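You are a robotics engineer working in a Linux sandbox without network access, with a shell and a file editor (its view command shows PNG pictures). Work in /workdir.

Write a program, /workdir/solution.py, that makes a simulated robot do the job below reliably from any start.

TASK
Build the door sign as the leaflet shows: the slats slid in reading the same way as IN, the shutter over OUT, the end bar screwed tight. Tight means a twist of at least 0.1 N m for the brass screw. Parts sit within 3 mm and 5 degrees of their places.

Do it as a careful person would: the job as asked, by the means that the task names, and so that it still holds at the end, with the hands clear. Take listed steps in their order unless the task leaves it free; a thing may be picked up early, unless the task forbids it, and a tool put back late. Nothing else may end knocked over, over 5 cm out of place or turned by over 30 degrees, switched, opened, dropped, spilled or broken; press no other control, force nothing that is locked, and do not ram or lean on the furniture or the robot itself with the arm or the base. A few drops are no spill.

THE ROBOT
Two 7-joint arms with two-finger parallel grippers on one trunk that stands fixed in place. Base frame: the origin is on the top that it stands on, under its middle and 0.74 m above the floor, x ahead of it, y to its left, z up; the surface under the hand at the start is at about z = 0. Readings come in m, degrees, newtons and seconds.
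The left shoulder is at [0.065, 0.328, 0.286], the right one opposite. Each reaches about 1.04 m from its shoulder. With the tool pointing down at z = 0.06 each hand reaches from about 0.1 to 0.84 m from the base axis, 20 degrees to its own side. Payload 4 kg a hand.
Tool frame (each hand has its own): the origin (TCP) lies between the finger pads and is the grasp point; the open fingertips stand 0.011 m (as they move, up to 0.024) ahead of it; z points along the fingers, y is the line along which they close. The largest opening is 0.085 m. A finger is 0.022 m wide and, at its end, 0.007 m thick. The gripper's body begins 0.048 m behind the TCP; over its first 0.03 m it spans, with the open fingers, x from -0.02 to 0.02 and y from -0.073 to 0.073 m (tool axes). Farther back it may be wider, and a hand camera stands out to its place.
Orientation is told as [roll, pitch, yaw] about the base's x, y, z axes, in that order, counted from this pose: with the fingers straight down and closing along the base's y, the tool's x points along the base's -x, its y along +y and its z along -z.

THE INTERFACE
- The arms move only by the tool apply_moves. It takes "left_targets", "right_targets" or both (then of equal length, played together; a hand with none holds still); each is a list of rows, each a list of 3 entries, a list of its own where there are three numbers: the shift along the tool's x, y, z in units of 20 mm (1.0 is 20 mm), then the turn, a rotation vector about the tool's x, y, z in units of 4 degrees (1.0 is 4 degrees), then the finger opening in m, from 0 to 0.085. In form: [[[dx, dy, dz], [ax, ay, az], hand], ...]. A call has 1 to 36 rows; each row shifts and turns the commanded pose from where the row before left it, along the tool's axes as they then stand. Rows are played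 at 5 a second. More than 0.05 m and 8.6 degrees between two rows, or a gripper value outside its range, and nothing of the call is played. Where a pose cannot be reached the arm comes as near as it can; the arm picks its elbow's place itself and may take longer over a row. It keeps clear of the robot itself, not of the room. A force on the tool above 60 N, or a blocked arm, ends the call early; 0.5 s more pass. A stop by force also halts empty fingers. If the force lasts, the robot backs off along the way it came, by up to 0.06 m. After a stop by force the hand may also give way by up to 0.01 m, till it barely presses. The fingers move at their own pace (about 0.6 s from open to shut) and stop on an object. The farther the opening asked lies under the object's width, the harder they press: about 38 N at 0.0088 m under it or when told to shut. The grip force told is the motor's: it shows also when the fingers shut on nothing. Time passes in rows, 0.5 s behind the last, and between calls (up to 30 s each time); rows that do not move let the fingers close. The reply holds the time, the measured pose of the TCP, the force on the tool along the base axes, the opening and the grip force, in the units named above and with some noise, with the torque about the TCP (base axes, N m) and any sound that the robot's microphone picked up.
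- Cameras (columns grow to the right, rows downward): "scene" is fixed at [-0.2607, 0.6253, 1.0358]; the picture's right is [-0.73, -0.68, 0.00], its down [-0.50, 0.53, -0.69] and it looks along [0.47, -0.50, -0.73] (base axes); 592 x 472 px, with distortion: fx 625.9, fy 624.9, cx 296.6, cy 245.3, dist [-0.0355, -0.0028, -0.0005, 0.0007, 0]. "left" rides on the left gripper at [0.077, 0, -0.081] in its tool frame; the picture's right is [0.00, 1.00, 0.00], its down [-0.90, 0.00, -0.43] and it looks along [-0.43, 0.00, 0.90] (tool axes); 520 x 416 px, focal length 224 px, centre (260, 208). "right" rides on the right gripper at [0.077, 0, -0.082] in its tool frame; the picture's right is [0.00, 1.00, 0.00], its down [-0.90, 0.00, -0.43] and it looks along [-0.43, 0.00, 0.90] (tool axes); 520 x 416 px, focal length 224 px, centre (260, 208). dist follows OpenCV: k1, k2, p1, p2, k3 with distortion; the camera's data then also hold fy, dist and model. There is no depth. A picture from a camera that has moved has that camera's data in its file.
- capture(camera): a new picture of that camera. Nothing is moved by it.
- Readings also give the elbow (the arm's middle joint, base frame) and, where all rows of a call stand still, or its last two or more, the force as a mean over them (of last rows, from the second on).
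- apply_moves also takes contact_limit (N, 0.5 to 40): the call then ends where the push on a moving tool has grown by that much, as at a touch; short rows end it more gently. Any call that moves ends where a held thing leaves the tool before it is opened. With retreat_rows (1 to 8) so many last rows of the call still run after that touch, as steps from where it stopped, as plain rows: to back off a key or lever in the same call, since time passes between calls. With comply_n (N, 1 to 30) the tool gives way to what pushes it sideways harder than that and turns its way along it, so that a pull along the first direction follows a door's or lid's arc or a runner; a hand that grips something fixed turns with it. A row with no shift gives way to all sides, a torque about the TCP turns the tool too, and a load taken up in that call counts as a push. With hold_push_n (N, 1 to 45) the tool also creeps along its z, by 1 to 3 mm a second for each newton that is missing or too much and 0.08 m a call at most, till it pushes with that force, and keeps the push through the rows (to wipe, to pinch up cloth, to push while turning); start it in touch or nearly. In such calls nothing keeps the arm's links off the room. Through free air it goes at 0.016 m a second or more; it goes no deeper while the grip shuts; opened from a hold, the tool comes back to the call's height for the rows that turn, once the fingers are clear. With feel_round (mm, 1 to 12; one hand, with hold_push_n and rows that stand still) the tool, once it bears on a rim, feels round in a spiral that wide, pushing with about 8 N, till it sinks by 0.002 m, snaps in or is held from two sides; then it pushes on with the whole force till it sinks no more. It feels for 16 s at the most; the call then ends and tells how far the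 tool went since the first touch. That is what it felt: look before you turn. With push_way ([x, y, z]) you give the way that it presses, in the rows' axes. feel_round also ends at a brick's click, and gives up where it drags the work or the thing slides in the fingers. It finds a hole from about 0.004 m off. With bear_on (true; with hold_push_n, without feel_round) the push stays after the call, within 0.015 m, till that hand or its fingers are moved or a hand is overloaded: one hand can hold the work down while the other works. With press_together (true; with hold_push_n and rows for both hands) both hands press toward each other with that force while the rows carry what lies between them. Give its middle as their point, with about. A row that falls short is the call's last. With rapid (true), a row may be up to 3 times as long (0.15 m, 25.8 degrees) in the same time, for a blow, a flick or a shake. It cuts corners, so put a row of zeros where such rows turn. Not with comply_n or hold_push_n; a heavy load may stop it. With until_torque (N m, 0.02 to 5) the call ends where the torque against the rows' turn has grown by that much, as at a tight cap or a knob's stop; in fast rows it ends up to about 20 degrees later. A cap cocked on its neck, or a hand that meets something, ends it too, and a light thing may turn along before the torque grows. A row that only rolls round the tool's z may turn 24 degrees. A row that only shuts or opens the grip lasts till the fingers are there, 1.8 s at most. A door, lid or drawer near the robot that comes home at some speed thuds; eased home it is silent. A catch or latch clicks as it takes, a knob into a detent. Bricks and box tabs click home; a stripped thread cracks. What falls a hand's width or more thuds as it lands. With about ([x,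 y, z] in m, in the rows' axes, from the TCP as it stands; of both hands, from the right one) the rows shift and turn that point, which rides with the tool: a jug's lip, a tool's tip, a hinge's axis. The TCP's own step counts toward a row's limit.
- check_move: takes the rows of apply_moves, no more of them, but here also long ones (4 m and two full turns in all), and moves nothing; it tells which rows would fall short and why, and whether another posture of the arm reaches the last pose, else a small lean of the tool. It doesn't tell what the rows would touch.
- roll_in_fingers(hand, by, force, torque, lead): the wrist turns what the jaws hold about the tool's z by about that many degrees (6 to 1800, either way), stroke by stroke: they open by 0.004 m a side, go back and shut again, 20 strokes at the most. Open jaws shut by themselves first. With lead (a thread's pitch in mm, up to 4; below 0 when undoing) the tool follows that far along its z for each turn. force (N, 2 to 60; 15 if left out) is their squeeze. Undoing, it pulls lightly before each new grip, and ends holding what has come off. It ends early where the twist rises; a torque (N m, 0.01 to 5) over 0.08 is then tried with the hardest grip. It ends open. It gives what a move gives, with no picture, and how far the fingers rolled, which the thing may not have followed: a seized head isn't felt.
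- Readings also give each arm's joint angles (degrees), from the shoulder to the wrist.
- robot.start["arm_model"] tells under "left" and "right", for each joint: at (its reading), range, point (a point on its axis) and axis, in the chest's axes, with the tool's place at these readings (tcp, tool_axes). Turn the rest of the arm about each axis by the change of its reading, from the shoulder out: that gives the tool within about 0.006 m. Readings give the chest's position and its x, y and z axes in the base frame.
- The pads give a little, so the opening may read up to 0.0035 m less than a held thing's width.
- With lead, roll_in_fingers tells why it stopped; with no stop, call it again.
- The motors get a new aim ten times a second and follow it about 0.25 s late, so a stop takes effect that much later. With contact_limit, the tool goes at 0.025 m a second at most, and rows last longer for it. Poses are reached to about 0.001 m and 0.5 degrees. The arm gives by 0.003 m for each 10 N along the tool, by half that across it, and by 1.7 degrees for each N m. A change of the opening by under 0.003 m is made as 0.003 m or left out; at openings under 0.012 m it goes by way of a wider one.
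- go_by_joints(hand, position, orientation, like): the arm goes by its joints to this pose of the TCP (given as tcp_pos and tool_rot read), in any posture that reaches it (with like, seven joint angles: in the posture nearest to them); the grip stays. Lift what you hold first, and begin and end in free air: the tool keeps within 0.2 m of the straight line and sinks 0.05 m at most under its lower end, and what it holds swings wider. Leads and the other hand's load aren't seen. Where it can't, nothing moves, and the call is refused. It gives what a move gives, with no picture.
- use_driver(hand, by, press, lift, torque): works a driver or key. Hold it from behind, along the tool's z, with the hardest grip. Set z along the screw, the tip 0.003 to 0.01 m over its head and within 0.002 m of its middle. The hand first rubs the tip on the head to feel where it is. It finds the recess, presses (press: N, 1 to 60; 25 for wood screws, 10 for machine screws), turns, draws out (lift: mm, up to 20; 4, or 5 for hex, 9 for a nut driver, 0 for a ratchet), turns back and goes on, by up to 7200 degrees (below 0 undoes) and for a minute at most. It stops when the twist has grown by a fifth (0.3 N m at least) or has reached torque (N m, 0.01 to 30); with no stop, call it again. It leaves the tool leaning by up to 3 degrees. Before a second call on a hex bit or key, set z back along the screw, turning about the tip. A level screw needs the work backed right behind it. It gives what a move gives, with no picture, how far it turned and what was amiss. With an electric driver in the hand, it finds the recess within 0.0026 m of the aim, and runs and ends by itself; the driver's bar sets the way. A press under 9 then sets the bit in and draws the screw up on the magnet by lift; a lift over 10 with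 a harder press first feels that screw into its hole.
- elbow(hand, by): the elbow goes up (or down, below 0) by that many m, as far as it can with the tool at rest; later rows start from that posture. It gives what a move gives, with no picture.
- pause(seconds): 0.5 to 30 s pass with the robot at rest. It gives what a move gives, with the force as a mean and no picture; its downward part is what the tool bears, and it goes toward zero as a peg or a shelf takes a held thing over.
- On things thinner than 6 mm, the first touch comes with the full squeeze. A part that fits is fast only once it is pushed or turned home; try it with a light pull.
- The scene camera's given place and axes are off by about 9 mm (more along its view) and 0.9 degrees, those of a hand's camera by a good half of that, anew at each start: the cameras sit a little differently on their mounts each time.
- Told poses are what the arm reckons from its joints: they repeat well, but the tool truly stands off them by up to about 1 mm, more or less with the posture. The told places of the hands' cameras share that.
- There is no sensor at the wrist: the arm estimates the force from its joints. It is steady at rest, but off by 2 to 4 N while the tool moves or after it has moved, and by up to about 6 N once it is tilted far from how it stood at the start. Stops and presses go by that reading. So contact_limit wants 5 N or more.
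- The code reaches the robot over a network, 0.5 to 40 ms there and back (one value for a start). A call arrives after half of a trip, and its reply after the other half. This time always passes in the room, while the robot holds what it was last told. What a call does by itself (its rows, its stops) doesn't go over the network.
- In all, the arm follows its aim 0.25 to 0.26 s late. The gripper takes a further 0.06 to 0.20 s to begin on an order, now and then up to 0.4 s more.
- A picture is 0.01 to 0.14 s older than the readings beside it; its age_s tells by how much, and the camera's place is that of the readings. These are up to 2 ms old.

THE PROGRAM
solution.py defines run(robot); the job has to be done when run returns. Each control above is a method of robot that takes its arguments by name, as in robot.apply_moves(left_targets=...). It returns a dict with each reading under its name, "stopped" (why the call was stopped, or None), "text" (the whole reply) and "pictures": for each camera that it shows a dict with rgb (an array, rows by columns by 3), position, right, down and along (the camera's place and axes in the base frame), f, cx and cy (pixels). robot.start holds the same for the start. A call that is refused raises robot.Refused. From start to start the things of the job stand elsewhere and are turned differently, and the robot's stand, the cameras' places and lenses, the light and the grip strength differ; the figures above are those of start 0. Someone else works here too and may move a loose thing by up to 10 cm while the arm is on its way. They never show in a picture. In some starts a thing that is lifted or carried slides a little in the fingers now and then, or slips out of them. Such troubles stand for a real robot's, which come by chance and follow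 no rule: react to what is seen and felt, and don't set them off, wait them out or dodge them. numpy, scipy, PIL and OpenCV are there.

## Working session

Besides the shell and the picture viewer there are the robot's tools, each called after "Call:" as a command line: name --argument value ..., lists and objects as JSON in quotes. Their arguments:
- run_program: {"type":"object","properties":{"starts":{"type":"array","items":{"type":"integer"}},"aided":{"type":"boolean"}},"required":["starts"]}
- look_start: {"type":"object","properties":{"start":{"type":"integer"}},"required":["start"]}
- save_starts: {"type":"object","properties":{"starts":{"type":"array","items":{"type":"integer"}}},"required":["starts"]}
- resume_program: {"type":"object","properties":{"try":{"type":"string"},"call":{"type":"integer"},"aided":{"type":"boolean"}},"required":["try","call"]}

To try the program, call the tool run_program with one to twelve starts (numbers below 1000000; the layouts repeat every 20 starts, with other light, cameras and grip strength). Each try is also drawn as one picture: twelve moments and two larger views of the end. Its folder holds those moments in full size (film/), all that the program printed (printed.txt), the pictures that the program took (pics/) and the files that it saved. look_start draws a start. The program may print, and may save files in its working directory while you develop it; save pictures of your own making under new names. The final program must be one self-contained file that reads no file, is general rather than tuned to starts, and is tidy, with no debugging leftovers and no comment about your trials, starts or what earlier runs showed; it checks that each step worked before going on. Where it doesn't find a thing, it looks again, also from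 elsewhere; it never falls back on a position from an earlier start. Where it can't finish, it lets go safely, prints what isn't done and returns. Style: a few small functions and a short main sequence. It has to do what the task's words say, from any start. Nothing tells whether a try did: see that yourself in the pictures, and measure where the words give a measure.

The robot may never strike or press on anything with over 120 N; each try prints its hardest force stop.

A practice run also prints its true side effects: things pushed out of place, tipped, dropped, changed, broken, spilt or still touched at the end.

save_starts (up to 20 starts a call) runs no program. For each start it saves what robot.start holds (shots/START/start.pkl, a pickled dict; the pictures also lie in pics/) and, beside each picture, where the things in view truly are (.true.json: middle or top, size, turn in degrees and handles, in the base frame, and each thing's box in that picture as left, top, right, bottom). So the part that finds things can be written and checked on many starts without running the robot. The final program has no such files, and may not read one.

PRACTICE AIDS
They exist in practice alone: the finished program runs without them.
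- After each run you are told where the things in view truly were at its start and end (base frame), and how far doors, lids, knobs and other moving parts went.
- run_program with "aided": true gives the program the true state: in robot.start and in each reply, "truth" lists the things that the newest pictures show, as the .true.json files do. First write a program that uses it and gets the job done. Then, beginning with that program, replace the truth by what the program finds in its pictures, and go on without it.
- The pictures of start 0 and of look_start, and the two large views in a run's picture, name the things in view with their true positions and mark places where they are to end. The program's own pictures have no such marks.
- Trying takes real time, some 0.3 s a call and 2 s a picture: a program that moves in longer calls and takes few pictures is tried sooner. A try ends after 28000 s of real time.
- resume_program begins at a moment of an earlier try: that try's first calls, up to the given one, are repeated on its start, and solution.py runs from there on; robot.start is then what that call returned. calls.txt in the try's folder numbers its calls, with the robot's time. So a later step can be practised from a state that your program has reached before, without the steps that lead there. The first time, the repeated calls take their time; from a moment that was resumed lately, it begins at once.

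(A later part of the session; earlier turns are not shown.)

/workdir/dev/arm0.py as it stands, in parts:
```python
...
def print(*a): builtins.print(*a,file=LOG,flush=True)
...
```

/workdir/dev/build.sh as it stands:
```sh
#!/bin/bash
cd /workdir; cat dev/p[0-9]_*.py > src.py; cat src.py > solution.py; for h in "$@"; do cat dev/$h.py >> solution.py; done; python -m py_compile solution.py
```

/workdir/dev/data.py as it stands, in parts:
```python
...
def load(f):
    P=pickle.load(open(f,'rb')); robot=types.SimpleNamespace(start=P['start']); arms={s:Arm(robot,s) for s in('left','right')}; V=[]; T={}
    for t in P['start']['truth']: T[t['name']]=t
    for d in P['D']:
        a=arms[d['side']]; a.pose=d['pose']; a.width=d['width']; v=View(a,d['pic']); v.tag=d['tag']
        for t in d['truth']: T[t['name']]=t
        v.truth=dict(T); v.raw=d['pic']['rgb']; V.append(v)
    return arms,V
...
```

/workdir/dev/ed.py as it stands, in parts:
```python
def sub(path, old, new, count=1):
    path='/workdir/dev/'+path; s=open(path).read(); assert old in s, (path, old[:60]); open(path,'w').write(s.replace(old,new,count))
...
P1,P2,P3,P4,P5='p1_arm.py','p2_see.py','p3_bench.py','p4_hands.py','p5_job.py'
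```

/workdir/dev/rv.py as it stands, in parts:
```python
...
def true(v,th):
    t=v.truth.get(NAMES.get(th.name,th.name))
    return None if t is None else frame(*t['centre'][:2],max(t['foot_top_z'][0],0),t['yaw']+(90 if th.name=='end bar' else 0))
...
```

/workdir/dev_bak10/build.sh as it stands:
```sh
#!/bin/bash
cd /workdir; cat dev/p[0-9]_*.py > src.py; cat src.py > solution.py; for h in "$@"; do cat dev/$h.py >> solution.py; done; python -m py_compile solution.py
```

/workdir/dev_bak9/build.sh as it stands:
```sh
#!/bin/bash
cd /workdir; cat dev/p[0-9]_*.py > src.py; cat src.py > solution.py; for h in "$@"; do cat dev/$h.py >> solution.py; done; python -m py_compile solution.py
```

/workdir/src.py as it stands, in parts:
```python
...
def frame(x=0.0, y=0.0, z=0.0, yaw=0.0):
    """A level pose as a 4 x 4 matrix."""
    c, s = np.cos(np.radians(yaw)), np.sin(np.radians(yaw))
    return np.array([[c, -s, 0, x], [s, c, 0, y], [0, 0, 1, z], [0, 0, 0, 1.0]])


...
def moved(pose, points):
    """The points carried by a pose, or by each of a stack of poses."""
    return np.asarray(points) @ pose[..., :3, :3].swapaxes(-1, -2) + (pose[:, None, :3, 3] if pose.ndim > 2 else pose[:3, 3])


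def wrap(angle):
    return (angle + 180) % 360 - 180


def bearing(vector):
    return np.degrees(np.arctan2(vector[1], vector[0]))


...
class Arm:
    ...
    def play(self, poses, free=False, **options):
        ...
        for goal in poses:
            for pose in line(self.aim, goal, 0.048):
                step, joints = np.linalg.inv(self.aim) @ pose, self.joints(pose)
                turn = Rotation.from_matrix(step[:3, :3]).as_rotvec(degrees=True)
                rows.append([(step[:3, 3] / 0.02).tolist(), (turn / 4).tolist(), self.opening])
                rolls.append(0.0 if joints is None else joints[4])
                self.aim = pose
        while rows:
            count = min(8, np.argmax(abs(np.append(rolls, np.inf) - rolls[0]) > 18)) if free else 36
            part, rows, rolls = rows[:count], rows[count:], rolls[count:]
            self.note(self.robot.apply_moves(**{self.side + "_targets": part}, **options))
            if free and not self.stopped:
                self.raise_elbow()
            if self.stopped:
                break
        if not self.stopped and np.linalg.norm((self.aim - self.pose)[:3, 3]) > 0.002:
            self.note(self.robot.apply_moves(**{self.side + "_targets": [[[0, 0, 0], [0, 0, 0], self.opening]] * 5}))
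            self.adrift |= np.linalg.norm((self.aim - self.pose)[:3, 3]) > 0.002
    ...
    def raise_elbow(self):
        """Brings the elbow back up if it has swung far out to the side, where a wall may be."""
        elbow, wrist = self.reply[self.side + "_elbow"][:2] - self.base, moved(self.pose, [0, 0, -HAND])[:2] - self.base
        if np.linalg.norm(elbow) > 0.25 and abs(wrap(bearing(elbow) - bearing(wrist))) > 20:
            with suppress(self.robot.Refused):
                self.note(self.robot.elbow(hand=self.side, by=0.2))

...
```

```bash
cd /workdir; cat runs/066_start0/joints.txt | cut -c1-170; grep -h WALL runs/065*/log.txt | head -20
```

```text
1 l go_by 0 [21, 0, 12, 103, 0, 78, 0] [9, 0, 0, 102, 0, 78, 0] R6 dev97 lat6 (362.7,282.3,330.5,-9.2)
2 r go_by 0 [26, 15, -3, 84, 1, 80, -1] [29, 15, 0, 84, 0, 81, 0] R110 dev-6 lat-11 (427.3,-127.4,330.0,28.8)
3 l apply 8 [19, -2, 10, 109, 0, 73, -55] [9, -1, 0, 108, 0, 73, -55] R13 dev144 lat8 (346.3,285.0,305.4,46.3)
4 l apply 6 [18, -2, 9, 112, 0, 70, -90] [9, -2, 0, 112, 0, 70, -90] R17 dev154 lat8 (336.6,286.2,290.0,80.9)
5 l apply 4 [19, -18, 7, 124, 2, 74, -94] [9, -18, 0, 124, 0, 74, -90] R130 dev167 lat29 (232.8,303.0,289.2,80.9)
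6 l apply 8 [-4, -22, 27, 124, 10, 75, -110] [-48, -18, 0, 124, 0, 74, -90] R155 dev135 lat110 (178.2,459.4,289.7,137.7)
7 l apply 7 [-24, -29, 38, 125, 18, 79, -126] [-90, -18, 0, 124, 0, 74, -90] R199 dev112 lat185 (60.7,504.9,289.2,-179.9)
8 r go_by 0 [80, 47, 0, 69, 0, 64, -109] [80, 47, 0, 69, 0, 64, -110] R308 dev-1 lat-5 (164.4,249.4,125.7,-29.7)
---
9 r apply 8 [78, 43, -2, 78, 17, 56, -77] [80, 43, 0, 78, 15, 55, -76] R289 dev-3 lat-13 (229.2,233.2,130.0,11.9 p13)
10 r apply 8 [70, 34, -8, 102, 36, 22, -48] [75, 34, 0, 102, 24, 20, -38] R236 dev-7 lat-29 (248.4,225.2,133.4,58.1 p27)
11 r apply 2 [62, 34, -14, 106, 40, 13, -38] [72, 33, 0, 107, 5, 11, -6] R232 dev-11 lat-45 (246.1,226.7,134.5,70.2 p30)
12 r apply 1 [57, 34, -18, 108, 41, 10, -32] [70, 32, 0, 108, -24, 8, 30] R234 dev-14 lat-58 (244.8,226.5,135.2,76.6 p32)
13 r apply 2 [43, 38, -33, 109, 46, 7, -18] [65, 33, 0, 110, -71, 14, 91] R255 dev-24 lat-103 (237.7,228.3,135.4,89.4 p35)
14 r elbow 0 [54, 34, -15, 109, -46, 7, 69] [65, 33, 0, 110, -71, 14, 90] R236 dev-12 lat-50 (237.8,228.6,135.6,89.3 p35)
15 r apply 8 [33, 54, -38, 87, -26, 44, 105] [55, 47, 0, 88, -59, 60, 127] R339 dev-22 lat-129 (184.0,241.8,138.9,143.1 p48)
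16 r elbow 0 [45, 49, -16, 88, -48, 53, 120] [54, 48, 0, 88, -59, 61, 127] R317 dev-11 lat-58 (183.8,241.8,138.9,143.0 p48)
17 r apply 2 [46, 52, -17, 82, -44, 60, 121] [55, 51, 0, 82, -56, 67, 128] R332 dev-10 lat-59 (173.7,244.0,139.7,150.4 p50)
18 r go_by 0 [56, 0, 0, 118, 0, 62, -89] [57, 0, 0, 118, 0, 62, -89] R6 dev-56 lat-5 (212.5,-95.2,249.6,-32.7)
---
19 r apply 8 [58, 15, -8, 110, 19, 44, -55] [65, 15, 0, 110, 16, 43, -52] R109 dev-10 lat-18 (296.5,35.3,214.9,23.3 p17)
20 r apply 4 [47, 19, -15, 113, 22, 25, -27] [59, 18, 0, 113, 9, 24, -15] R137 dev-14 lat-33 (332.0,88.2,197.3,51.5 p25)
21 r apply 2 [33, 24, -27, 112, 19, 18, -7] [54, 21, 0, 113, -19, 18, 28] R168 dev-23 lat-65 (347.5,112.0,189.6,65.2 p29)
22 r apply 2 [18, 33, -42, 110, 20, 15, 12] [47, 26, 0, 111, -51, 22, 77] R224 dev-31 lat-117 (361.5,133.3,180.9,79.8 p34)
23 r apply 8 [11, 80, -78, 60, 26, 69, 79] [35, 59, 0, 61, -51, 79, 120] R414 dev-25 lat-177 (405.3,199.8,145.8,135.9 p51)
24 r elbow 0 [30, 60, -12, 61, -41, 74, 116] [35, 59, 0, 61, -51, 79, 120] R364 dev-6 lat-40 (405.0,199.7,145.9,135.8 p51)
25 r apply 3 [33, 75, -14, 32, -37, 96, 114] [36, 74, 0, 32, -49, 99, 117] R406 dev-4 lat-29 (412.1,211.5,136.9,150.0 p55)
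26 r go_by 0 [40, 32, 0, 87, 0, 61, 100] [40, 32, 0, 87, 0, 61, 100] R225 dev-2 lat-7 (442.8,-8.6,179.4,139.9)
---
27 r apply 5 [35, 34, -1, 88, -18, 54, 81] [36, 34, 0, 88, -19, 54, 81] R236 dev-2 lat-8 (442.2,44.6,168.1,106.1 p16)
28 r apply 4 [34, 31, -5, 103, -36, 28, 71] [38, 31, 0, 103, -41, 30, 74] R217 dev-5 lat-19 (437.7,88.3,158.4,79.0 p29)
29 r apply 2 [34, 31, -12, 111, -48, 9, 68] [43, 30, 0, 111, -65, 14, 84] R214 dev-10 lat-38 (433.3,111.2,153.8,65.6 p35)
30 r apply 1 [31, 32, -22, 114, -53, -4, 67] [47, 30, 0, 114, -110, 8, 120] R224 dev-17 lat-65 (430.7,121.7,151.0,58.9 p39)
31 r apply 1 [32, 35, -28, 116, -51, -17, 58] [51, 31, 0, 117, -178, 10, 178] R237 dev-21 lat-86 (428.1,133.3,149.4,51.9 p42)
32 r apply 2 [44, 38, -26, 117, -56, -37, 44] [62, 35, 0, 117, 135, 25, -154] R260 dev-20 lat-88 (422.3,155.9,144.7,38.7 p48)
33 r apply 3 [56, 45, -24, 111, -67, -54, 38] [72, 42, 0, 112, 112, 40, -150] R294 dev-18 lat-89 (415.6,178.0,139.8,25.4 p55)
34 r go_by 0 [28, 50, -3, 91, -67, 59, 132] [30, 49, 0, 91, -69, 61, 133] R320 dev-3 lat-17 (404.0,161.7,139.8,114.9 p55)
---
35 r apply 5 [56, 30, 16, 108, -64, 34, 95] [45, 30, 0, 107, -54, 27, 87] R213 dev10 lat36 (372.5,137.5,162.6,85.9 p33)
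36 r apply 2 [77, 30, 37, 105, -51, 38, 66] [51, 27, 0, 104, -21, 28, 40] R214 dev24 lat86 (360.2,127.6,171.2,74.8 p24)
37 r apply 8 [86, 46, 61, 78, -39, 89, 2] [56, 35, 0, 76, -5, 78, -26] R304 dev29 lat148 (312.9,86.3,207.7,28.5 p-10)
38 r elbow 0 [70, 36, 24, 77, -18, 80, -15] [56, 35, 0, 76, -5, 78, -26] R252 dev12 lat54 (312.6,86.7,207.8,28.7 p-10)
39 r apply 6 [58, 40, 25, 75, -33, 96, -30] [45, 38, 0, 75, -22, 91, -41] R270 dev12 lat57 (284.6,60.0,230.1,-0.1 p-32)
 469  715     WALL right 83 [20, 68, -67, 96, 34, 28, 47]
```

```bash
cd /workdir/dev; cat ed.py; cat > e.py <<'E'
from ed import *
sub(P1,'''        if np.linalg.norm(elbow) > 0.25 and abs(wrap(bearing(elbow) - bearing(wrist))) > 20:
''','''        ahead, aside, _ = moved(frame(yaw=-bearing(wrist)), [*elbow, 0])
        if ahead > 0.05 and abs(aside) > 0.08:
''')
E
python3 e.py; cd ..; dev/build.sh log x4
```

```text
def sub(path, old, new, count=1):
    path='/workdir/dev/'+path; s=open(path).read(); assert old in s, (path, old[:60]); open(path,'w').write(s.replace(old,new,count))
def between(path, a, b, new):
    path='/workdir/dev/'+path; s=open(path).read(); i=s.index(a); j=s.index(b,i) if b else len(s); open(path,'w').write(s[:i]+new+s[j:])
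P1,P2,P3,P4,P5='p1_arm.py','p2_see.py','p3_bench.py','p4_hands.py','p5_job.py'
```

Call:
run_program --starts '[0]' --aided true

```text
start 0: the program ran to its end; ended at 99 s after 42 calls; force stops 0; side effects: none; picture: runs/067_start0/film.png
truly, at the start (base frame, m): door sign board middle [0.21, 0.083, 0.012], turned -88.0 degrees; name slat middle [0.468, 0.16, 0.006], turned -90.0 degrees; hours slat middle [0.373, 0.062, 0.006], turned 118.0 degrees; shutter middle [0.34, -0.152, 0.011], turned 117.0 degrees; end bar middle [0.478, -0.025, 0.008], turned 7.0 degrees; brass screw middle [0.382, 0.208, 0.004], turned 147.0 degrees; screw holder middle [0.418, -0.135, 0.009], turned -90.0 degrees; leaflet middle [0.632, 0.07, 0.133], turned -90.0 degrees; cross screwdriver middle [0.218, 0.29, 0.015], turned -156.0 degrees; letter c middle [0.441, 0.401, 0.008], turned -104.0 degrees; mug middle [0.65, -0.31, 0.048], turned 130.0 degrees; letter e middle [0.433, 0.48, 0.008], turned -84.0 degrees; letter i middle [0.441, 0.56, 0.008], turned -110.0 degrees
truly, at the end (base frame, m): door sign board middle [0.21, 0.083, 0.012], turned -88.0 degrees; name slat middle [0.468, 0.16, 0.006], turned -90.0 degrees; hours slat middle [0.373, 0.062, 0.006], turned 118.0 degrees; shutter middle [0.34, -0.152, 0.011], turned 117.0 degrees; end bar middle [0.478, -0.025, 0.008], turned 7.0 degrees; brass screw middle [0.382, 0.208, 0.004], turned 147.0 degrees; screw holder middle [0.418, -0.135, 0.009], turned -90.0 degrees; cross screwdriver middle [0.218, 0.29, 0.015], turned -156.0 degrees; leaflet middle [0.632, 0.07, 0.133], turned -90.0 degrees; name board middle [0.298, 0.68, 0.013], turned -90.0 degrees; letter c middle [0.441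, 0.401, 0.008], turned -104.0 degrees
```

```bash
cd /workdir; cat runs/067_start0/joints.txt | cut -c1-170; grep -h -E "WALL|elbow" runs/065_start122/log.txt | head -40; python3 - <<'E'
import json,glob
for f in glob.glob('shots/2/pics/*scene*.true.json')+glob.glob('shots/2/*scene*.true.json'):
    for t in json.load(open(f)): 
        print(t if not isinstance(t,dict) else (t['name'],t['centre'],t['yaw']))
E
```

```text
1 l go_by 0 [19, 0, 10, 103, 0, 78, 0] [9, 0, 0, 102, 0, 78, 0] R6 dev97 lat6 (362.8,282.5,329.8,-8.7)
2 r go_by 0 [26, 15, -3, 84, 1, 80, -1] [29, 15, 0, 84, 0, 81, 0] R111 dev-6 lat-11 (427.9,-127.1,330.0,28.9)
3 l apply 8 [18, -2, 9, 109, 0, 73, -55] [9, -1, 0, 108, 0, 73, -55] R13 dev144 lat7 (346.3,284.8,305.0,46.4)
4 l apply 6 [16, -2, 7, 112, 0, 70, -90] [9, -2, 0, 112, 0, 70, -90] R18 dev155 lat8 (336.2,286.5,289.5,81.2)
5 l apply 4 [18, -18, 6, 124, 2, 74, -93] [9, -18, 0, 124, 0, 74, -90] R129 dev169 lat25 (233.0,303.1,289.2,81.1)
6 l apply 8 [-6, -22, 27, 124, 10, 75, -109] [-48, -17, 0, 124, 0, 74, -89] R153 dev136 lat107 (178.5,459.4,289.9,137.8)
7 l apply 7 [-25, -28, 37, 125, 17, 79, -125] [-89, -18, 0, 124, 0, 74, -91] R193 dev113 lat177 (60.5,505.0,289.5,-179.9)
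8 r go_by 0 [80, 47, 1, 69, -1, 64, -109] [80, 47, 0, 69, 0, 64, -110] R308 dev-1 lat-4 (164.7,249.9,125.6,-29.8)
---
9 r apply 8 [78, 43, -2, 78, 17, 55, -77] [80, 43, 0, 78, 15, 55, -76] R288 dev-2 lat-12 (229.5,232.8,129.9,11.9 p13)
10 r apply 8 [70, 34, -8, 102, 36, 22, -48] [75, 34, 0, 103, 24, 19, -38] R236 dev-7 lat-30 (248.7,225.5,133.4,58.1 p27)
11 r apply 2 [62, 34, -14, 106, 39, 14, -37] [72, 32, 0, 107, 4, 11, -6] R232 dev-11 lat-46 (246.5,226.7,135.1,70.3 p30)
12 r apply 1 [57, 34, -19, 108, 41, 10, -32] [70, 32, 0, 108, -23, 9, 28] R234 dev-15 lat-59 (243.7,227.0,134.5,76.7 p32)
13 r apply 2 [42, 38, -33, 109, 45, 8, -18] [65, 33, 0, 110, -70, 14, 89] R256 dev-24 lat-105 (238.4,228.4,135.8,89.1 p35)
14 r elbow 0 [54, 34, -15, 109, -46, 8, 69] [65, 33, 0, 110, -71, 15, 90] R235 dev-12 lat-49 (238.0,228.5,135.7,89.0 p35)
15 r apply 8 [34, 54, -37, 87, -27, 45, 106] [54, 48, 0, 88, -59, 61, 127] R339 dev-22 lat-125 (184.4,241.8,139.3,143.2 p48)
16 r elbow 0 [45, 49, -16, 87, -48, 53, 120] [55, 48, 0, 88, -59, 61, 127] R316 dev-10 lat-57 (183.5,241.8,139.4,143.2 p48)
17 r apply 2 [46, 52, -17, 82, -44, 60, 121] [55, 51, 0, 82, -56, 67, 128] R331 dev-10 lat-59 (174.0,243.9,139.7,150.0 p50)
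18 r go_by 0 [57, 0, 0, 118, 0, 62, -90] [57, 0, 0, 117, 0, 62, -90] R6 dev-56 lat-5 (212.1,-94.5,249.9,-33.1)
---
19 r apply 8 [59, 15, -7, 110, 20, 44, -55] [65, 15, 0, 111, 17, 43, -53] R109 dev-9 lat-17 (296.5,35.3,214.8,23.6 p17)
20 r apply 4 [48, 19, -15, 113, 21, 25, -26] [59, 18, 0, 113, 9, 23, -15] R137 dev-14 lat-33 (331.5,88.4,197.5,51.6 p26)
21 r apply 2 [33, 24, -27, 112, 18, 18, -6] [54, 21, 0, 113, -19, 18, 29] R167 dev-23 lat-64 (347.2,111.8,190.1,65.5 p29)
22 r apply 2 [18, 33, -42, 110, 20, 16, 12] [48, 26, 0, 111, -51, 22, 76] R223 dev-31 lat-116 (361.1,133.2,180.8,79.4 p34)
23 r elbow 0 [28, 28, -26, 110, -17, 15, 46] [47, 26, 0, 111, -51, 22, 77] R198 dev-21 lat-70 (361.0,133.3,180.9,79.5 p34)
24 r apply 8 [16, 70, -52, 60, -3, 66, 95] [35, 59, 0, 61, -51, 79, 120] R393 dev-21 lat-138 (405.0,200.4,146.0,135.8 p51)
25 r elbow 0 [28, 61, -17, 61, -37, 73, 114] [35, 59, 0, 61, -51, 79, 120] R365 dev-8 lat-52 (404.1,200.2,146.4,135.7 p51)
26 r apply 3 [32, 75, -18, 32, -33, 96, 113] [36, 74, 0, 32, -49, 99, 117] R407 dev-5 lat-36 (412.3,211.5,137.0,149.9 p55)
27 r go_by 0 [41, 32, 2, 86, -1, 62, 101] [40, 32, 0, 86, 0, 61, 100] R225 dev-0 lat-1 (442.9,-9.0,180.0,140.0)
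---
28 r apply 5 [36, 34, 2, 89, -20, 54, 82] [36, 34, 0, 89, -19, 53, 81] R235 dev-1 lat-2 (443.0,44.2,168.3,106.1 p16)
29 r apply 4 [36, 31, -3, 103, -38, 29, 72] [38, 31, 0, 103, -41, 30, 74] R216 dev-3 lat-12 (437.0,87.9,158.4,79.2 p29)
30 r apply 2 [34, 31, -12, 111, -52, 9, 72] [43, 30, 0, 111, -68, 14, 87] R214 dev-10 lat-39 (433.3,110.2,154.3,65.5 p36)
31 r apply 1 [29, 33, -25, 114, -56, -6, 71] [47, 30, 0, 115, -113, 8, 123] R227 dev-19 lat-75 (430.5,122.1,151.6,58.6 p39)
32 r apply 1 [29, 36, -32, 116, -56, -19, 64] [51, 31, 0, 117, -178, 10, 179] R244 dev-24 lat-100 (427.9,133.1,148.9,52.0 p42)
33 r elbow 0 [43, 32, -11, 116, -27, -11, 30] [51, 31, 0, 117, -179, 10, 179] R222 dev-10 lat-38 (428.2,132.7,149.6,52.0 p42)
34 r apply 2 [62, 35, 0, 118, -42, -26, 23] [62, 35, 0, 118, 137, 26, -156] R243 dev-1 lat-5 (422.9,154.7,144.7,38.3 p49)
35 r apply 3 [84, 42, 17, 113, -66, -31, 22] [73, 42, 0, 112, 112, 41, -151] R285 dev11 lat52 (415.4,178.0,140.2,24.8 p55)
36 r go_by 0 [28, 50, -3, 91, -68, 59, 132] [30, 49, 0, 91, -69, 61, 133] R320 dev-3 lat-15 (404.2,161.6,140.0,114.9 p55)
---
37 r apply 5 [56, 30, 16, 108, -64, 34, 94] [45, 30, 0, 107, -53, 27, 86] R214 dev10 lat37 (372.4,137.7,162.8,86.0 p33)
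38 r apply 2 [77, 30, 37, 105, -51, 38, 66] [51, 27, 0, 104, -21, 28, 40] R214 dev23 lat85 (360.8,127.7,171.7,74.8 p25)
39 r elbow 0 [70, 28, 27, 105, -44, 34, 60] [51, 27, 0, 104, -21, 27, 40] R203 dev17 lat61 (360.6,128.1,171.7,74.9 p25)
40 r apply 8 [83, 43, 53, 78, -34, 86, -1] [56, 35, 0, 76, -5, 77, -26] R289 dev26 lat127 (312.7,86.9,207.7,28.7 p-10)
41 r elbow 0 [65, 36, 16, 77, -14, 79, -18] [56, 35, 0, 76, -5, 77, -26] R247 dev8 lat33 (313.1,86.5,207.8,28.7 p-10)
42 r apply 6 [54, 39, 17, 75, -30, 94, -34] [45, 39, 0, 74, -22, 91, -41] R265 dev8 lat37 (284.7,60.5,230.5,-0.2 p-32)
  69  120    elbow right [52, 35, -23, 102, 18, 48, 91] 
  79  133    elbow right [90, 34, 20, 104, -16, 45, -105] 
  99  191    elbow right [62, 36, -14, 94, 11, 51, 91] 
 112  214     elbow right [-47, -16, 32, 136, 10, 58, -107] 
 153  270     elbow right [38, 44, -16, 92, 16, 46, -5] 
 158  280     elbow right [55, 48, -15, 82, 14, 52, 104] 
 242  388      elbow right [76, 33, 28, 85, -16, 66, -107] 
 258  412     elbow right [57, 45, -7, 90, 7, 45, 111] 
 270  429   elbow right [67, 45, 16, 85, -14, 51, -48] 
 280  448    elbow right [57, 38, -12, 89, 10, 54, 106] 
 290  466     elbow right [-41, -18, 37, 136, 12, 60, -110] 
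 331  519     elbow left [55, 32, -12, 121, 13, 28, 63] 
 374  580       elbow left [86, 33, 21, 83, -12, 66, -104] 
 423  643      elbow right [53, 40, -21, 105, 21, 39, 12] 
 431  654    elbow right [55, 39, -20, 92, 16, 52, 69] 
 469  715     WALL right 83 [20, 68, -67, 96, 34, 28, 47]
 470  720     elbow right [46, 47, -14, 98, -59, 39, 123] 
 482  733     elbow right [81, 40, 17, 98, -16, 44, 32] 
 501  760   elbow right [86, 40, 23, 98, -20, 46, -56] 
 513  789   elbow right [61, 43, -18, 98, 18, 42, 74] 
 520  808   elbow right [64, 42, -13, 98, 14, 41, 78] 
 532  851   elbow right [73, 41, 1, 99, 0, 40, 90] 
 545  900   elbow right [69, 42, -5, 98, 5, 41, 85] 
 557  935   elbow right [63, 42, -14, 98, 14, 42, 71] 
 573  975   elbow right [61, 43, -18, 98, 18, 42, 67] 
 583 1066    elbow right [55, 38, -15, 89, 11, 54, 105] 
 593 1085     elbow right [-58, -15, 25, 135, 7, 59, -102] 
time_s
things
```

```bash
cd /workdir/dev; cat > e.py <<'E'
from ed import *
sub(P1,'''            count = min(8, np.argmax(abs(np.append(rolls, np.inf) - rolls[0]) > 18)) if free else 36
''','''            lagging = abs(np.append(rolls, np.inf) - self.reply[self.side + "_joint angles"][4]) > 22
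            count = np.clip(lagging.argmax(), 2, 8) if free else 36
''')
E
python3 e.py; cd ..; dev/build.sh log x4
```

```text
(no output)
```

Call:
run_program --starts '[0]' --aided true

```text
start 0: the program ran to its end; ended at 99 s after 44 calls; force stops 0; side effects: none; picture: runs/068_start0/film.png
truly, at the start (base frame, m): door sign board middle [0.21, 0.083, 0.012], turned -88.0 degrees; name slat middle [0.468, 0.16, 0.006], turned -90.0 degrees; hours slat middle [0.373, 0.062, 0.006], turned 118.0 degrees; shutter middle [0.34, -0.152, 0.011], turned 117.0 degrees; end bar middle [0.478, -0.025, 0.008], turned 7.0 degrees; brass screw middle [0.382, 0.208, 0.004], turned 147.0 degrees; screw holder middle [0.418, -0.135, 0.009], turned -90.0 degrees; leaflet middle [0.632, 0.07, 0.133], turned -90.0 degrees; cross screwdriver middle [0.218, 0.29, 0.015], turned -156.0 degrees; letter c middle [0.441, 0.401, 0.008], turned -104.0 degrees; mug middle [0.65, -0.31, 0.048], turned 130.0 degrees; letter e middle [0.433, 0.48, 0.008], turned -84.0 degrees; letter i middle [0.441, 0.56, 0.008], turned -110.0 degrees
truly, at the end (base frame, m): door sign board middle [0.21, 0.083, 0.012], turned -88.0 degrees; name slat middle [0.468, 0.16, 0.006], turned -90.0 degrees; hours slat middle [0.373, 0.062, 0.006], turned 118.0 degrees; shutter middle [0.34, -0.152, 0.011], turned 117.0 degrees; end bar middle [0.478, -0.025, 0.008], turned 7.0 degrees; brass screw middle [0.382, 0.208, 0.004], turned 147.0 degrees; screw holder middle [0.418, -0.135, 0.009], turned -90.0 degrees; cross screwdriver middle [0.218, 0.29, 0.015], turned -156.0 degrees; leaflet middle [0.632, 0.07, 0.133], turned -90.0 degrees; name board middle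 [0.298, 0.68, 0.013], turned -90.0 degrees; letter c middle [0.441, 0.401, 0.008], turned -104.0 degrees
```

```bash
cd /workdir; cat runs/068_start0/joints.txt | cut -c1-170
```

```text
1 l go_by 0 [19, 0, 10, 103, 0, 78, 0] [9, 0, 0, 102, 0, 78, 0] R6 dev97 lat6 (362.8,282.5,329.8,-8.7)
2 r go_by 0 [26, 15, -3, 84, 1, 80, -1] [29, 15, 0, 84, 0, 81, 0] R111 dev-6 lat-11 (427.9,-127.1,330.0,28.9)
3 l apply 8 [18, -2, 9, 109, 0, 73, -55] [9, -1, 0, 108, 0, 73, -55] R13 dev144 lat7 (346.6,285.4,304.8,46.4)
4 l apply 6 [16, -2, 7, 112, 0, 70, -90] [9, -2, 0, 112, 0, 70, -90] R18 dev155 lat8 (336.4,286.4,289.5,80.9)
5 l apply 4 [18, -18, 6, 124, 2, 74, -93] [9, -18, 0, 124, 0, 74, -90] R129 dev169 lat25 (232.9,303.0,289.6,80.9)
6 l apply 8 [-6, -22, 27, 124, 10, 75, -109] [-47, -17, 0, 124, 0, 74, -90] R152 dev136 lat105 (178.0,459.2,289.3,137.8)
7 l apply 7 [-25, -28, 37, 125, 17, 79, -125] [-89, -18, 0, 124, 0, 74, -91] R194 dev113 lat178 (60.9,504.8,289.4,-179.8)
8 r go_by 0 [80, 47, 1, 69, -1, 64, -109] [80, 47, 0, 69, 0, 64, -110] R308 dev-1 lat-4 (164.8,249.1,125.7,-29.7)
---
9 r apply 8 [78, 43, -2, 78, 17, 55, -77] [80, 43, 0, 78, 15, 55, -76] R288 dev-2 lat-12 (229.8,232.8,130.1,12.0 p14)
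10 r apply 8 [69, 34, -9, 102, 35, 22, -48] [75, 34, 0, 102, 23, 20, -37] R236 dev-7 lat-31 (248.3,225.6,133.5,58.0 p27)
11 r apply 2 [62, 34, -14, 106, 39, 13, -37] [72, 33, 0, 107, 4, 11, -6] R232 dev-11 lat-45 (246.6,226.3,134.6,70.3 p30)
12 r apply 2 [51, 35, -24, 109, 43, 8, -25] [68, 32, 0, 109, -56, 10, 68] R242 dev-18 lat-77 (241.7,227.9,134.9,83.1 p33)
13 r apply 2 [35, 41, -41, 109, 48, 8, -11] [63, 34, 0, 110, -77, 19, 104] R275 dev-29 lat-132 (234.2,229.0,136.0,96.0 p37)
14 r elbow 0 [49, 36, -20, 109, -57, 10, 88] [63, 34, 0, 110, -77, 20, 104] R244 dev-15 lat-65 (233.5,229.3,136.0,95.9 p37)
15 r apply 8 [38, 56, -32, 81, -30, 54, 111] [55, 51, 0, 82, -55, 67, 127] R345 dev-18 lat-108 (173.4,243.6,139.7,150.1 p50)
16 r elbow 0 [54, 51, -2, 82, -54, 66, 126] [55, 51, 0, 82, -55, 67, 127] R325 dev-2 lat-13 (173.9,243.6,139.9,149.9 p50)
17 r apply 1 [54, 51, -2, 82, -54, 66, 126] [55, 51, 0, 82, -55, 67, 127] R325 dev-2 lat-13 (173.9,243.6,139.8,149.9 p50)
18 r go_by 0 [57, 0, 1, 118, 0, 62, -89] [57, 0, 0, 117, 0, 62, -90] R6 dev-58 lat-5 (212.6,-95.1,249.8,-32.9)
---
19 r apply 8 [59, 15, -7, 110, 19, 44, -55] [65, 15, 0, 110, 16, 43, -53] R108 dev-9 lat-16 (296.9,35.3,215.4,23.3 p17)
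20 r apply 4 [47, 19, -15, 113, 21, 25, -26] [59, 18, 0, 113, 8, 24, -14] R135 dev-14 lat-33 (332.0,87.8,198.6,51.6 p25)
21 r apply 2 [33, 24, -27, 112, 18, 17, -6] [54, 21, 0, 113, -20, 18, 29] R167 dev-22 lat-63 (346.8,112.5,189.7,65.6 p30)
22 r apply 2 [18, 33, -42, 110, 20, 15, 12] [48, 26, 0, 111, -51, 22, 76] R223 dev-31 lat-116 (360.6,134.4,181.1,79.7 p34)
23 r elbow 0 [28, 28, -27, 110, -16, 15, 46] [47, 26, 0, 111, -52, 22, 77] R198 dev-21 lat-72 (361.0,133.6,180.8,79.5 p34)
24 r apply 2 [15, 39, -41, 104, -13, 19, 62] [42, 32, 0, 105, -61, 33, 101] R261 dev-28 lat-123 (373.7,153.7,173.0,93.7 p38)
25 r elbow 0 [37, 32, -6, 105, -57, 31, 99] [42, 32, 0, 105, -62, 34, 102] R223 dev-6 lat-23 (373.6,153.2,172.0,93.5 p38)
26 r apply 8 [33, 75, -14, 32, -37, 97, 114] [36, 74, 0, 32, -49, 99, 117] R405 dev-4 lat-28 (412.2,211.2,137.9,150.1 p55)
27 r apply 1 [33, 75, -14, 32, -37, 96, 114] [36, 74, 0, 32, -49, 99, 117] R405 dev-4 lat-28 (412.2,211.3,137.5,150.0 p55)
28 r go_by 0 [39, 32, -1, 87, 1, 61, 100] [40, 32, 0, 87, 0, 61, 100] R225 dev-2 lat-9 (442.7,-8.8,180.3,139.9)
---
29 r apply 5 [34, 34, -2, 88, -18, 53, 81] [36, 34, 0, 88, -19, 54, 81] R235 dev-2 lat-10 (442.3,44.3,168.5,106.2 p16)
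30 r apply 3 [34, 32, -4, 99, -30, 36, 72] [36, 31, 0, 99, -33, 37, 74] R220 dev-4 lat-16 (438.9,76.7,161.7,86.1 p26)
31 r apply 2 [34, 31, -8, 107, -41, 19, 69] [40, 30, 0, 107, -50, 22, 76] R214 dev-7 lat-28 (435.6,99.5,156.5,72.3 p32)
32 r apply 2 [30, 33, -22, 114, -52, -4, 66] [46, 30, 0, 114, -109, 8, 119] R225 dev-18 lat-68 (431.2,121.4,151.1,58.7 p39)
33 r apply 2 [37, 36, -26, 117, -50, -26, 48] [56, 33, 0, 118, 153, 17, -162] R246 dev-20 lat-85 (426.3,144.0,146.9,45.0 p45)
34 r elbow 0 [43, 34, -18, 117, -45, -23, 41] [56, 33, 0, 118, 153, 17, -162] R236 dev-14 lat-59 (425.5,144.4,147.0,45.2 p45)
35 r apply 2 [57, 40, -15, 115, -60, -40, 36] [67, 38, 0, 116, 123, 33, -152] R266 dev-12 lat-55 (419.3,166.0,142.3,31.4 p52)
36 r apply 2 [63, 43, -14, 111, -68, -49, 35] [73, 42, 0, 112, 112, 41, -150] R287 dev-11 lat-54 (415.6,178.1,139.9,25.1 p55)
37 r go_by 0 [28, 50, -3, 91, -67, 59, 132] [30, 49, 0, 91, -69, 61, 133] R320 dev-3 lat-16 (404.8,161.9,140.4,114.7 p55)
---
38 r apply 5 [56, 30, 17, 108, -64, 34, 94] [45, 30, 0, 107, -53, 27, 86] R213 dev10 lat37 (372.4,137.1,163.0,86.0 p33)
39 r apply 2 [76, 30, 36, 105, -51, 38, 66] [51, 27, 0, 104, -22, 27, 41] R213 dev23 lat84 (360.5,127.3,171.3,74.8 p25)
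40 r elbow 0 [71, 28, 28, 105, -45, 35, 62] [51, 27, 0, 104, -22, 28, 41] R204 dev18 lat62 (360.4,127.7,171.6,75.0 p25)
41 r apply 2 [86, 32, 44, 100, -36, 46, 38] [56, 27, 0, 98, -3, 39, 9] R225 dev27 lat104 (347.9,117.5,181.0,63.3 p16)
42 r elbow 0 [72, 28, 22, 99, -20, 41, 24] [56, 27, 0, 98, -3, 39, 9] R199 dev13 lat46 (347.9,117.8,180.8,63.4 p16)
43 r apply 8 [69, 40, 31, 74, -26, 90, -19] [52, 37, 0, 73, -11, 85, -33] R271 dev15 lat71 (301.0,75.7,216.5,17.3 p-19)
44 r apply 4 [62, 40, 31, 76, -36, 98, -28] [45, 38, 0, 75, -22, 91, -41] R274 dev15 lat71 (284.9,59.8,230.6,-0.2 p-32)
```

```bash
cd /workdir; grep -H NEAR runs/065*/log.txt | cut -c10-130; python3 - <<'E'
import json,glob,numpy as np
for s in range(20):
    T={}
    for f in glob.glob('shots/%d/**/*.true.json'%s,recursive=True):
        for t in json.load(open(f))['things']: T[t['name']]=t
    def p(n):
        t=T.get(n); 
        if not t: return '-'
        return '(%.2f,%.2f,%d)'%(t.get('centre',t.get('middle'))[0],t.get('centre',t.get('middle'))[1],t.get('yaw',t.get('turn',0)))
    print(s,'board',p('door sign board'),'leaf',p('leaflet'),'mug',p('mug'),'drv',p('cross screwdriver'),'scr',p('brass screw'),'nb',p('name board'))
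E
```

```text
start122/log.txt:  24   44   NEAR leaflet -4 point 5 (60.0,-505.0,220.0,-180.0)
start122/log.txt:  58  102    NEAR leaflet -2 point 5 (158.5,-185.3,220.0,-34.2)
start122/log.txt: 108  205     NEAR leaflet -2 point 5 (60.0,-505.0,220.0,-180.0)
start122/log.txt: 137  248     NEAR leaflet -1 point 5 (171.7,-195.2,220.0,-39.6)
start122/log.txt: 286  458     NEAR leaflet -1 point 5 (60.0,-505.0,220.0,-180.0)
start122/log.txt: 405  619      NEAR leaflet -3 point 5 (160.3,-186.6,220.0,-35.0)
start122/log.txt: 589 1076     NEAR leaflet -1 point 5 (60.0,-505.0,220.0,-180.0)
start122/log.txt: 694 1219       NEAR leaflet 11 point 4 (581.3,29.2,200.0,30.0)
start128/log.txt: 319  492      NEAR leaflet 10 point 0 (503.3,-181.7,52.3,50.0)
start128/log.txt: 321  495     NEAR leaflet 9 point 0 (503.3,-181.7,47.8,50.0)
start128/log.txt: 322  496     NEAR leaflet 5 point 0 (503.3,-181.7,26.1,50.0)
start128/log.txt: 323  498     NEAR leaflet 5 point 0 (503.3,-181.7,26.1,50.0)
start128/log.txt: 324  499     NEAR leaflet 8 point 0 (503.3,-181.7,96.1,50.0)
start131/log.txt: 193  314     NEAR leaflet 15 point 4 (548.7,-204.0,111.3,129.2)
start131/log.txt: 206  332     NEAR mug 14 point 0 (546.1,-252.7,48.9,-0.0)
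start131/log.txt: 207  333     NEAR mug -8 point 0 (546.1,-252.7,27.2,-0.0)
start131/log.txt: 208  335     NEAR mug -8 point 0 (546.1,-252.7,27.2,0.0)
start131/log.txt: 209  336     NEAR mug 10 point 0 (546.1,-252.7,97.2,0.0)
start131/log.txt: 372  763      NEAR leaflet 9 point 6 (514.4,388.9,23.4,90.0 p55)
start131/log.txt: 373  765      NEAR leaflet 9 point 6 (514.4,388.9,23.4,90.0 p55)
start131/log.txt: 375  767     NEAR leaflet 12 point 6 (514.4,388.9,51.3,90.0 p55)
start131/log.txt: 376  769     NEAR leaflet 7 point 4 (229.6,-18.1,206.6,48.6 p-32)
start131/log.txt: 461  883    NEAR leaflet 8 point 6 (514.6,387.6,24.2,90.1 p55)
start131/log.txt: 463  886    NEAR leaflet 8 point 6 (514.6,387.6,24.2,90.1 p55)
start137/log.txt: 213  363      NEAR mug 14 point 1 (484.6,-266.1,28.0,-92.2)
start137/log.txt: 214  365      NEAR mug 14 point 1 (484.6,-266.1,28.0,-92.2)
start137/log.txt: 441  860      NEAR leaflet -1 point 8 (307.7,-276.2,51.4,-149.7 p55)
start137/log.txt: 443  862      NEAR leaflet -12 point 8 (307.7,-276.0,23.4,-149.5 p55)
start137/log.txt: 444  864      NEAR leaflet -12 point 8 (307.7,-276.0,23.4,-149.5 p55)
start137/log.txt: 446  865     NEAR leaflet -9 point 8 (307.7,-276.0,51.0,-149.5 p55)
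start137/log.txt: 447  867     NEAR leaflet 4 point 8 (280.6,142.9,205.7,-39.2 p-32)
start137/log.txt: 519  959     NEAR leaflet 4 point 8 (308.4,-276.2,69.1,-149.7 p55)
start137/log.txt: 526  971    NEAR leaflet -4 point 8 (308.4,-276.2,45.7,-149.7 p55)
start137/log.txt: 528  974    NEAR leaflet -13 point 8 (308.4,-276.2,24.0,-149.7 p55)
start137/log.txt: 530  977    NEAR leaflet -13 point 8 (308.4,-276.2,24.0,-149.7 p55)
start137/log.txt: 532  979    NEAR leaflet -6 point 8 (308.4,-276.2,94.0,-149.7 p55)
0 board (0.21,0.08,-88) leaf (0.63,0.07,-90) mug (0.65,-0.31,130) drv (0.22,0.29,-156) scr (0.38,0.21,147) nb -
1 board (0.16,-0.57,113) leaf - mug - drv - scr (0.40,-0.84,-90) nb (0.30,0.08,-90)
2 board (0.20,0.10,43) leaf (0.42,-0.18,-135) mug - drv (0.35,0.27,121) scr (0.01,-0.08,68) nb -
3 board (0.17,0.11,-99) leaf (0.57,0.13,-92) mug (0.60,-0.31,130) drv (0.23,0.34,176) scr (0.32,-0.08,-169) nb -
4 board (0.25,0.12,-105) leaf (0.63,0.01,-91) mug - drv (0.23,0.34,-144) scr (0.35,-0.22,44) nb -
5 board (0.16,-0.13,-79) leaf (0.57,0.04,-93) mug (0.60,-0.41,130) drv (0.22,0.20,174) scr (0.22,-0.30,21) nb -
6 board (0.25,0.09,-43) leaf (0.63,0.07,-90) mug - drv (0.24,0.31,-168) scr (0.49,-0.16,61) nb -
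7 board (0.19,0.01,-113) leaf (0.58,-0.03,-90) mug (0.60,-0.41,130) drv (0.23,0.21,158) scr (0.33,-0.18,157) nb -
8 board (0.24,0.11,-44) leaf (0.64,0.10,-90) mug (0.65,-0.31,130) drv (0.27,0.35,-145) scr (0.40,-0.04,-77) nb -
9 board (0.20,0.01,59) leaf (0.63,0.02,-90) mug (0.65,-0.36,130) drv (0.29,0.23,180) scr (0.44,0.00,28) nb -
10 board (0.22,0.13,91) leaf (0.58,0.07,-90) mug (0.60,-0.31,130) drv (0.32,0.30,179) scr (0.42,0.01,-145) nb -
11 board (0.24,0.13,-104) leaf (0.62,0.07,-92) mug (0.65,-0.31,130) drv (0.38,0.30,178) scr (0.54,-0.19,66) nb -
12 board (0.26,0.07,-72) leaf (0.63,0.07,-90) mug (0.65,-0.31,130) drv (0.24,0.29,-156) scr (0.37,-0.09,143) nb -
13 board (0.28,0.14,-88) leaf (0.63,0.07,-90) mug - drv (0.31,0.30,177) scr (0.42,-0.04,159) nb (0.30,0.68,-90)
14 board (0.19,0.09,99) leaf (0.61,-0.01,-87) mug (0.65,-0.31,130) drv (0.22,0.34,-148) scr (0.47,-0.07,-26) nb -
15 board (0.22,0.08,8) leaf (0.62,0.03,-89) mug (0.65,-0.31,130) drv (0.27,0.27,-155) scr (0.32,-0.04,71) nb -
16 board (0.26,0.09,89) leaf (0.63,0.03,-89) mug - drv (0.26,0.30,-179) scr (0.27,-0.05,-94) nb -
17 board (0.21,0.01,95) leaf (0.56,0.09,-86) mug (0.60,-0.36,130) drv (0.28,0.26,177) scr (0.19,-0.21,-155) nb -
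18 board (0.18,0.12,85) leaf (0.63,0.07,-90) mug (0.65,-0.31,130) drv (0.32,0.29,176) scr (0.34,-0.19,-100) nb -
19 board (0.23,0.02,-92) leaf (0.63,-0.03,-90) mug (0.65,-0.41,130) drv (0.24,0.23,155) scr (0.50,-0.05,-46) nb -
```

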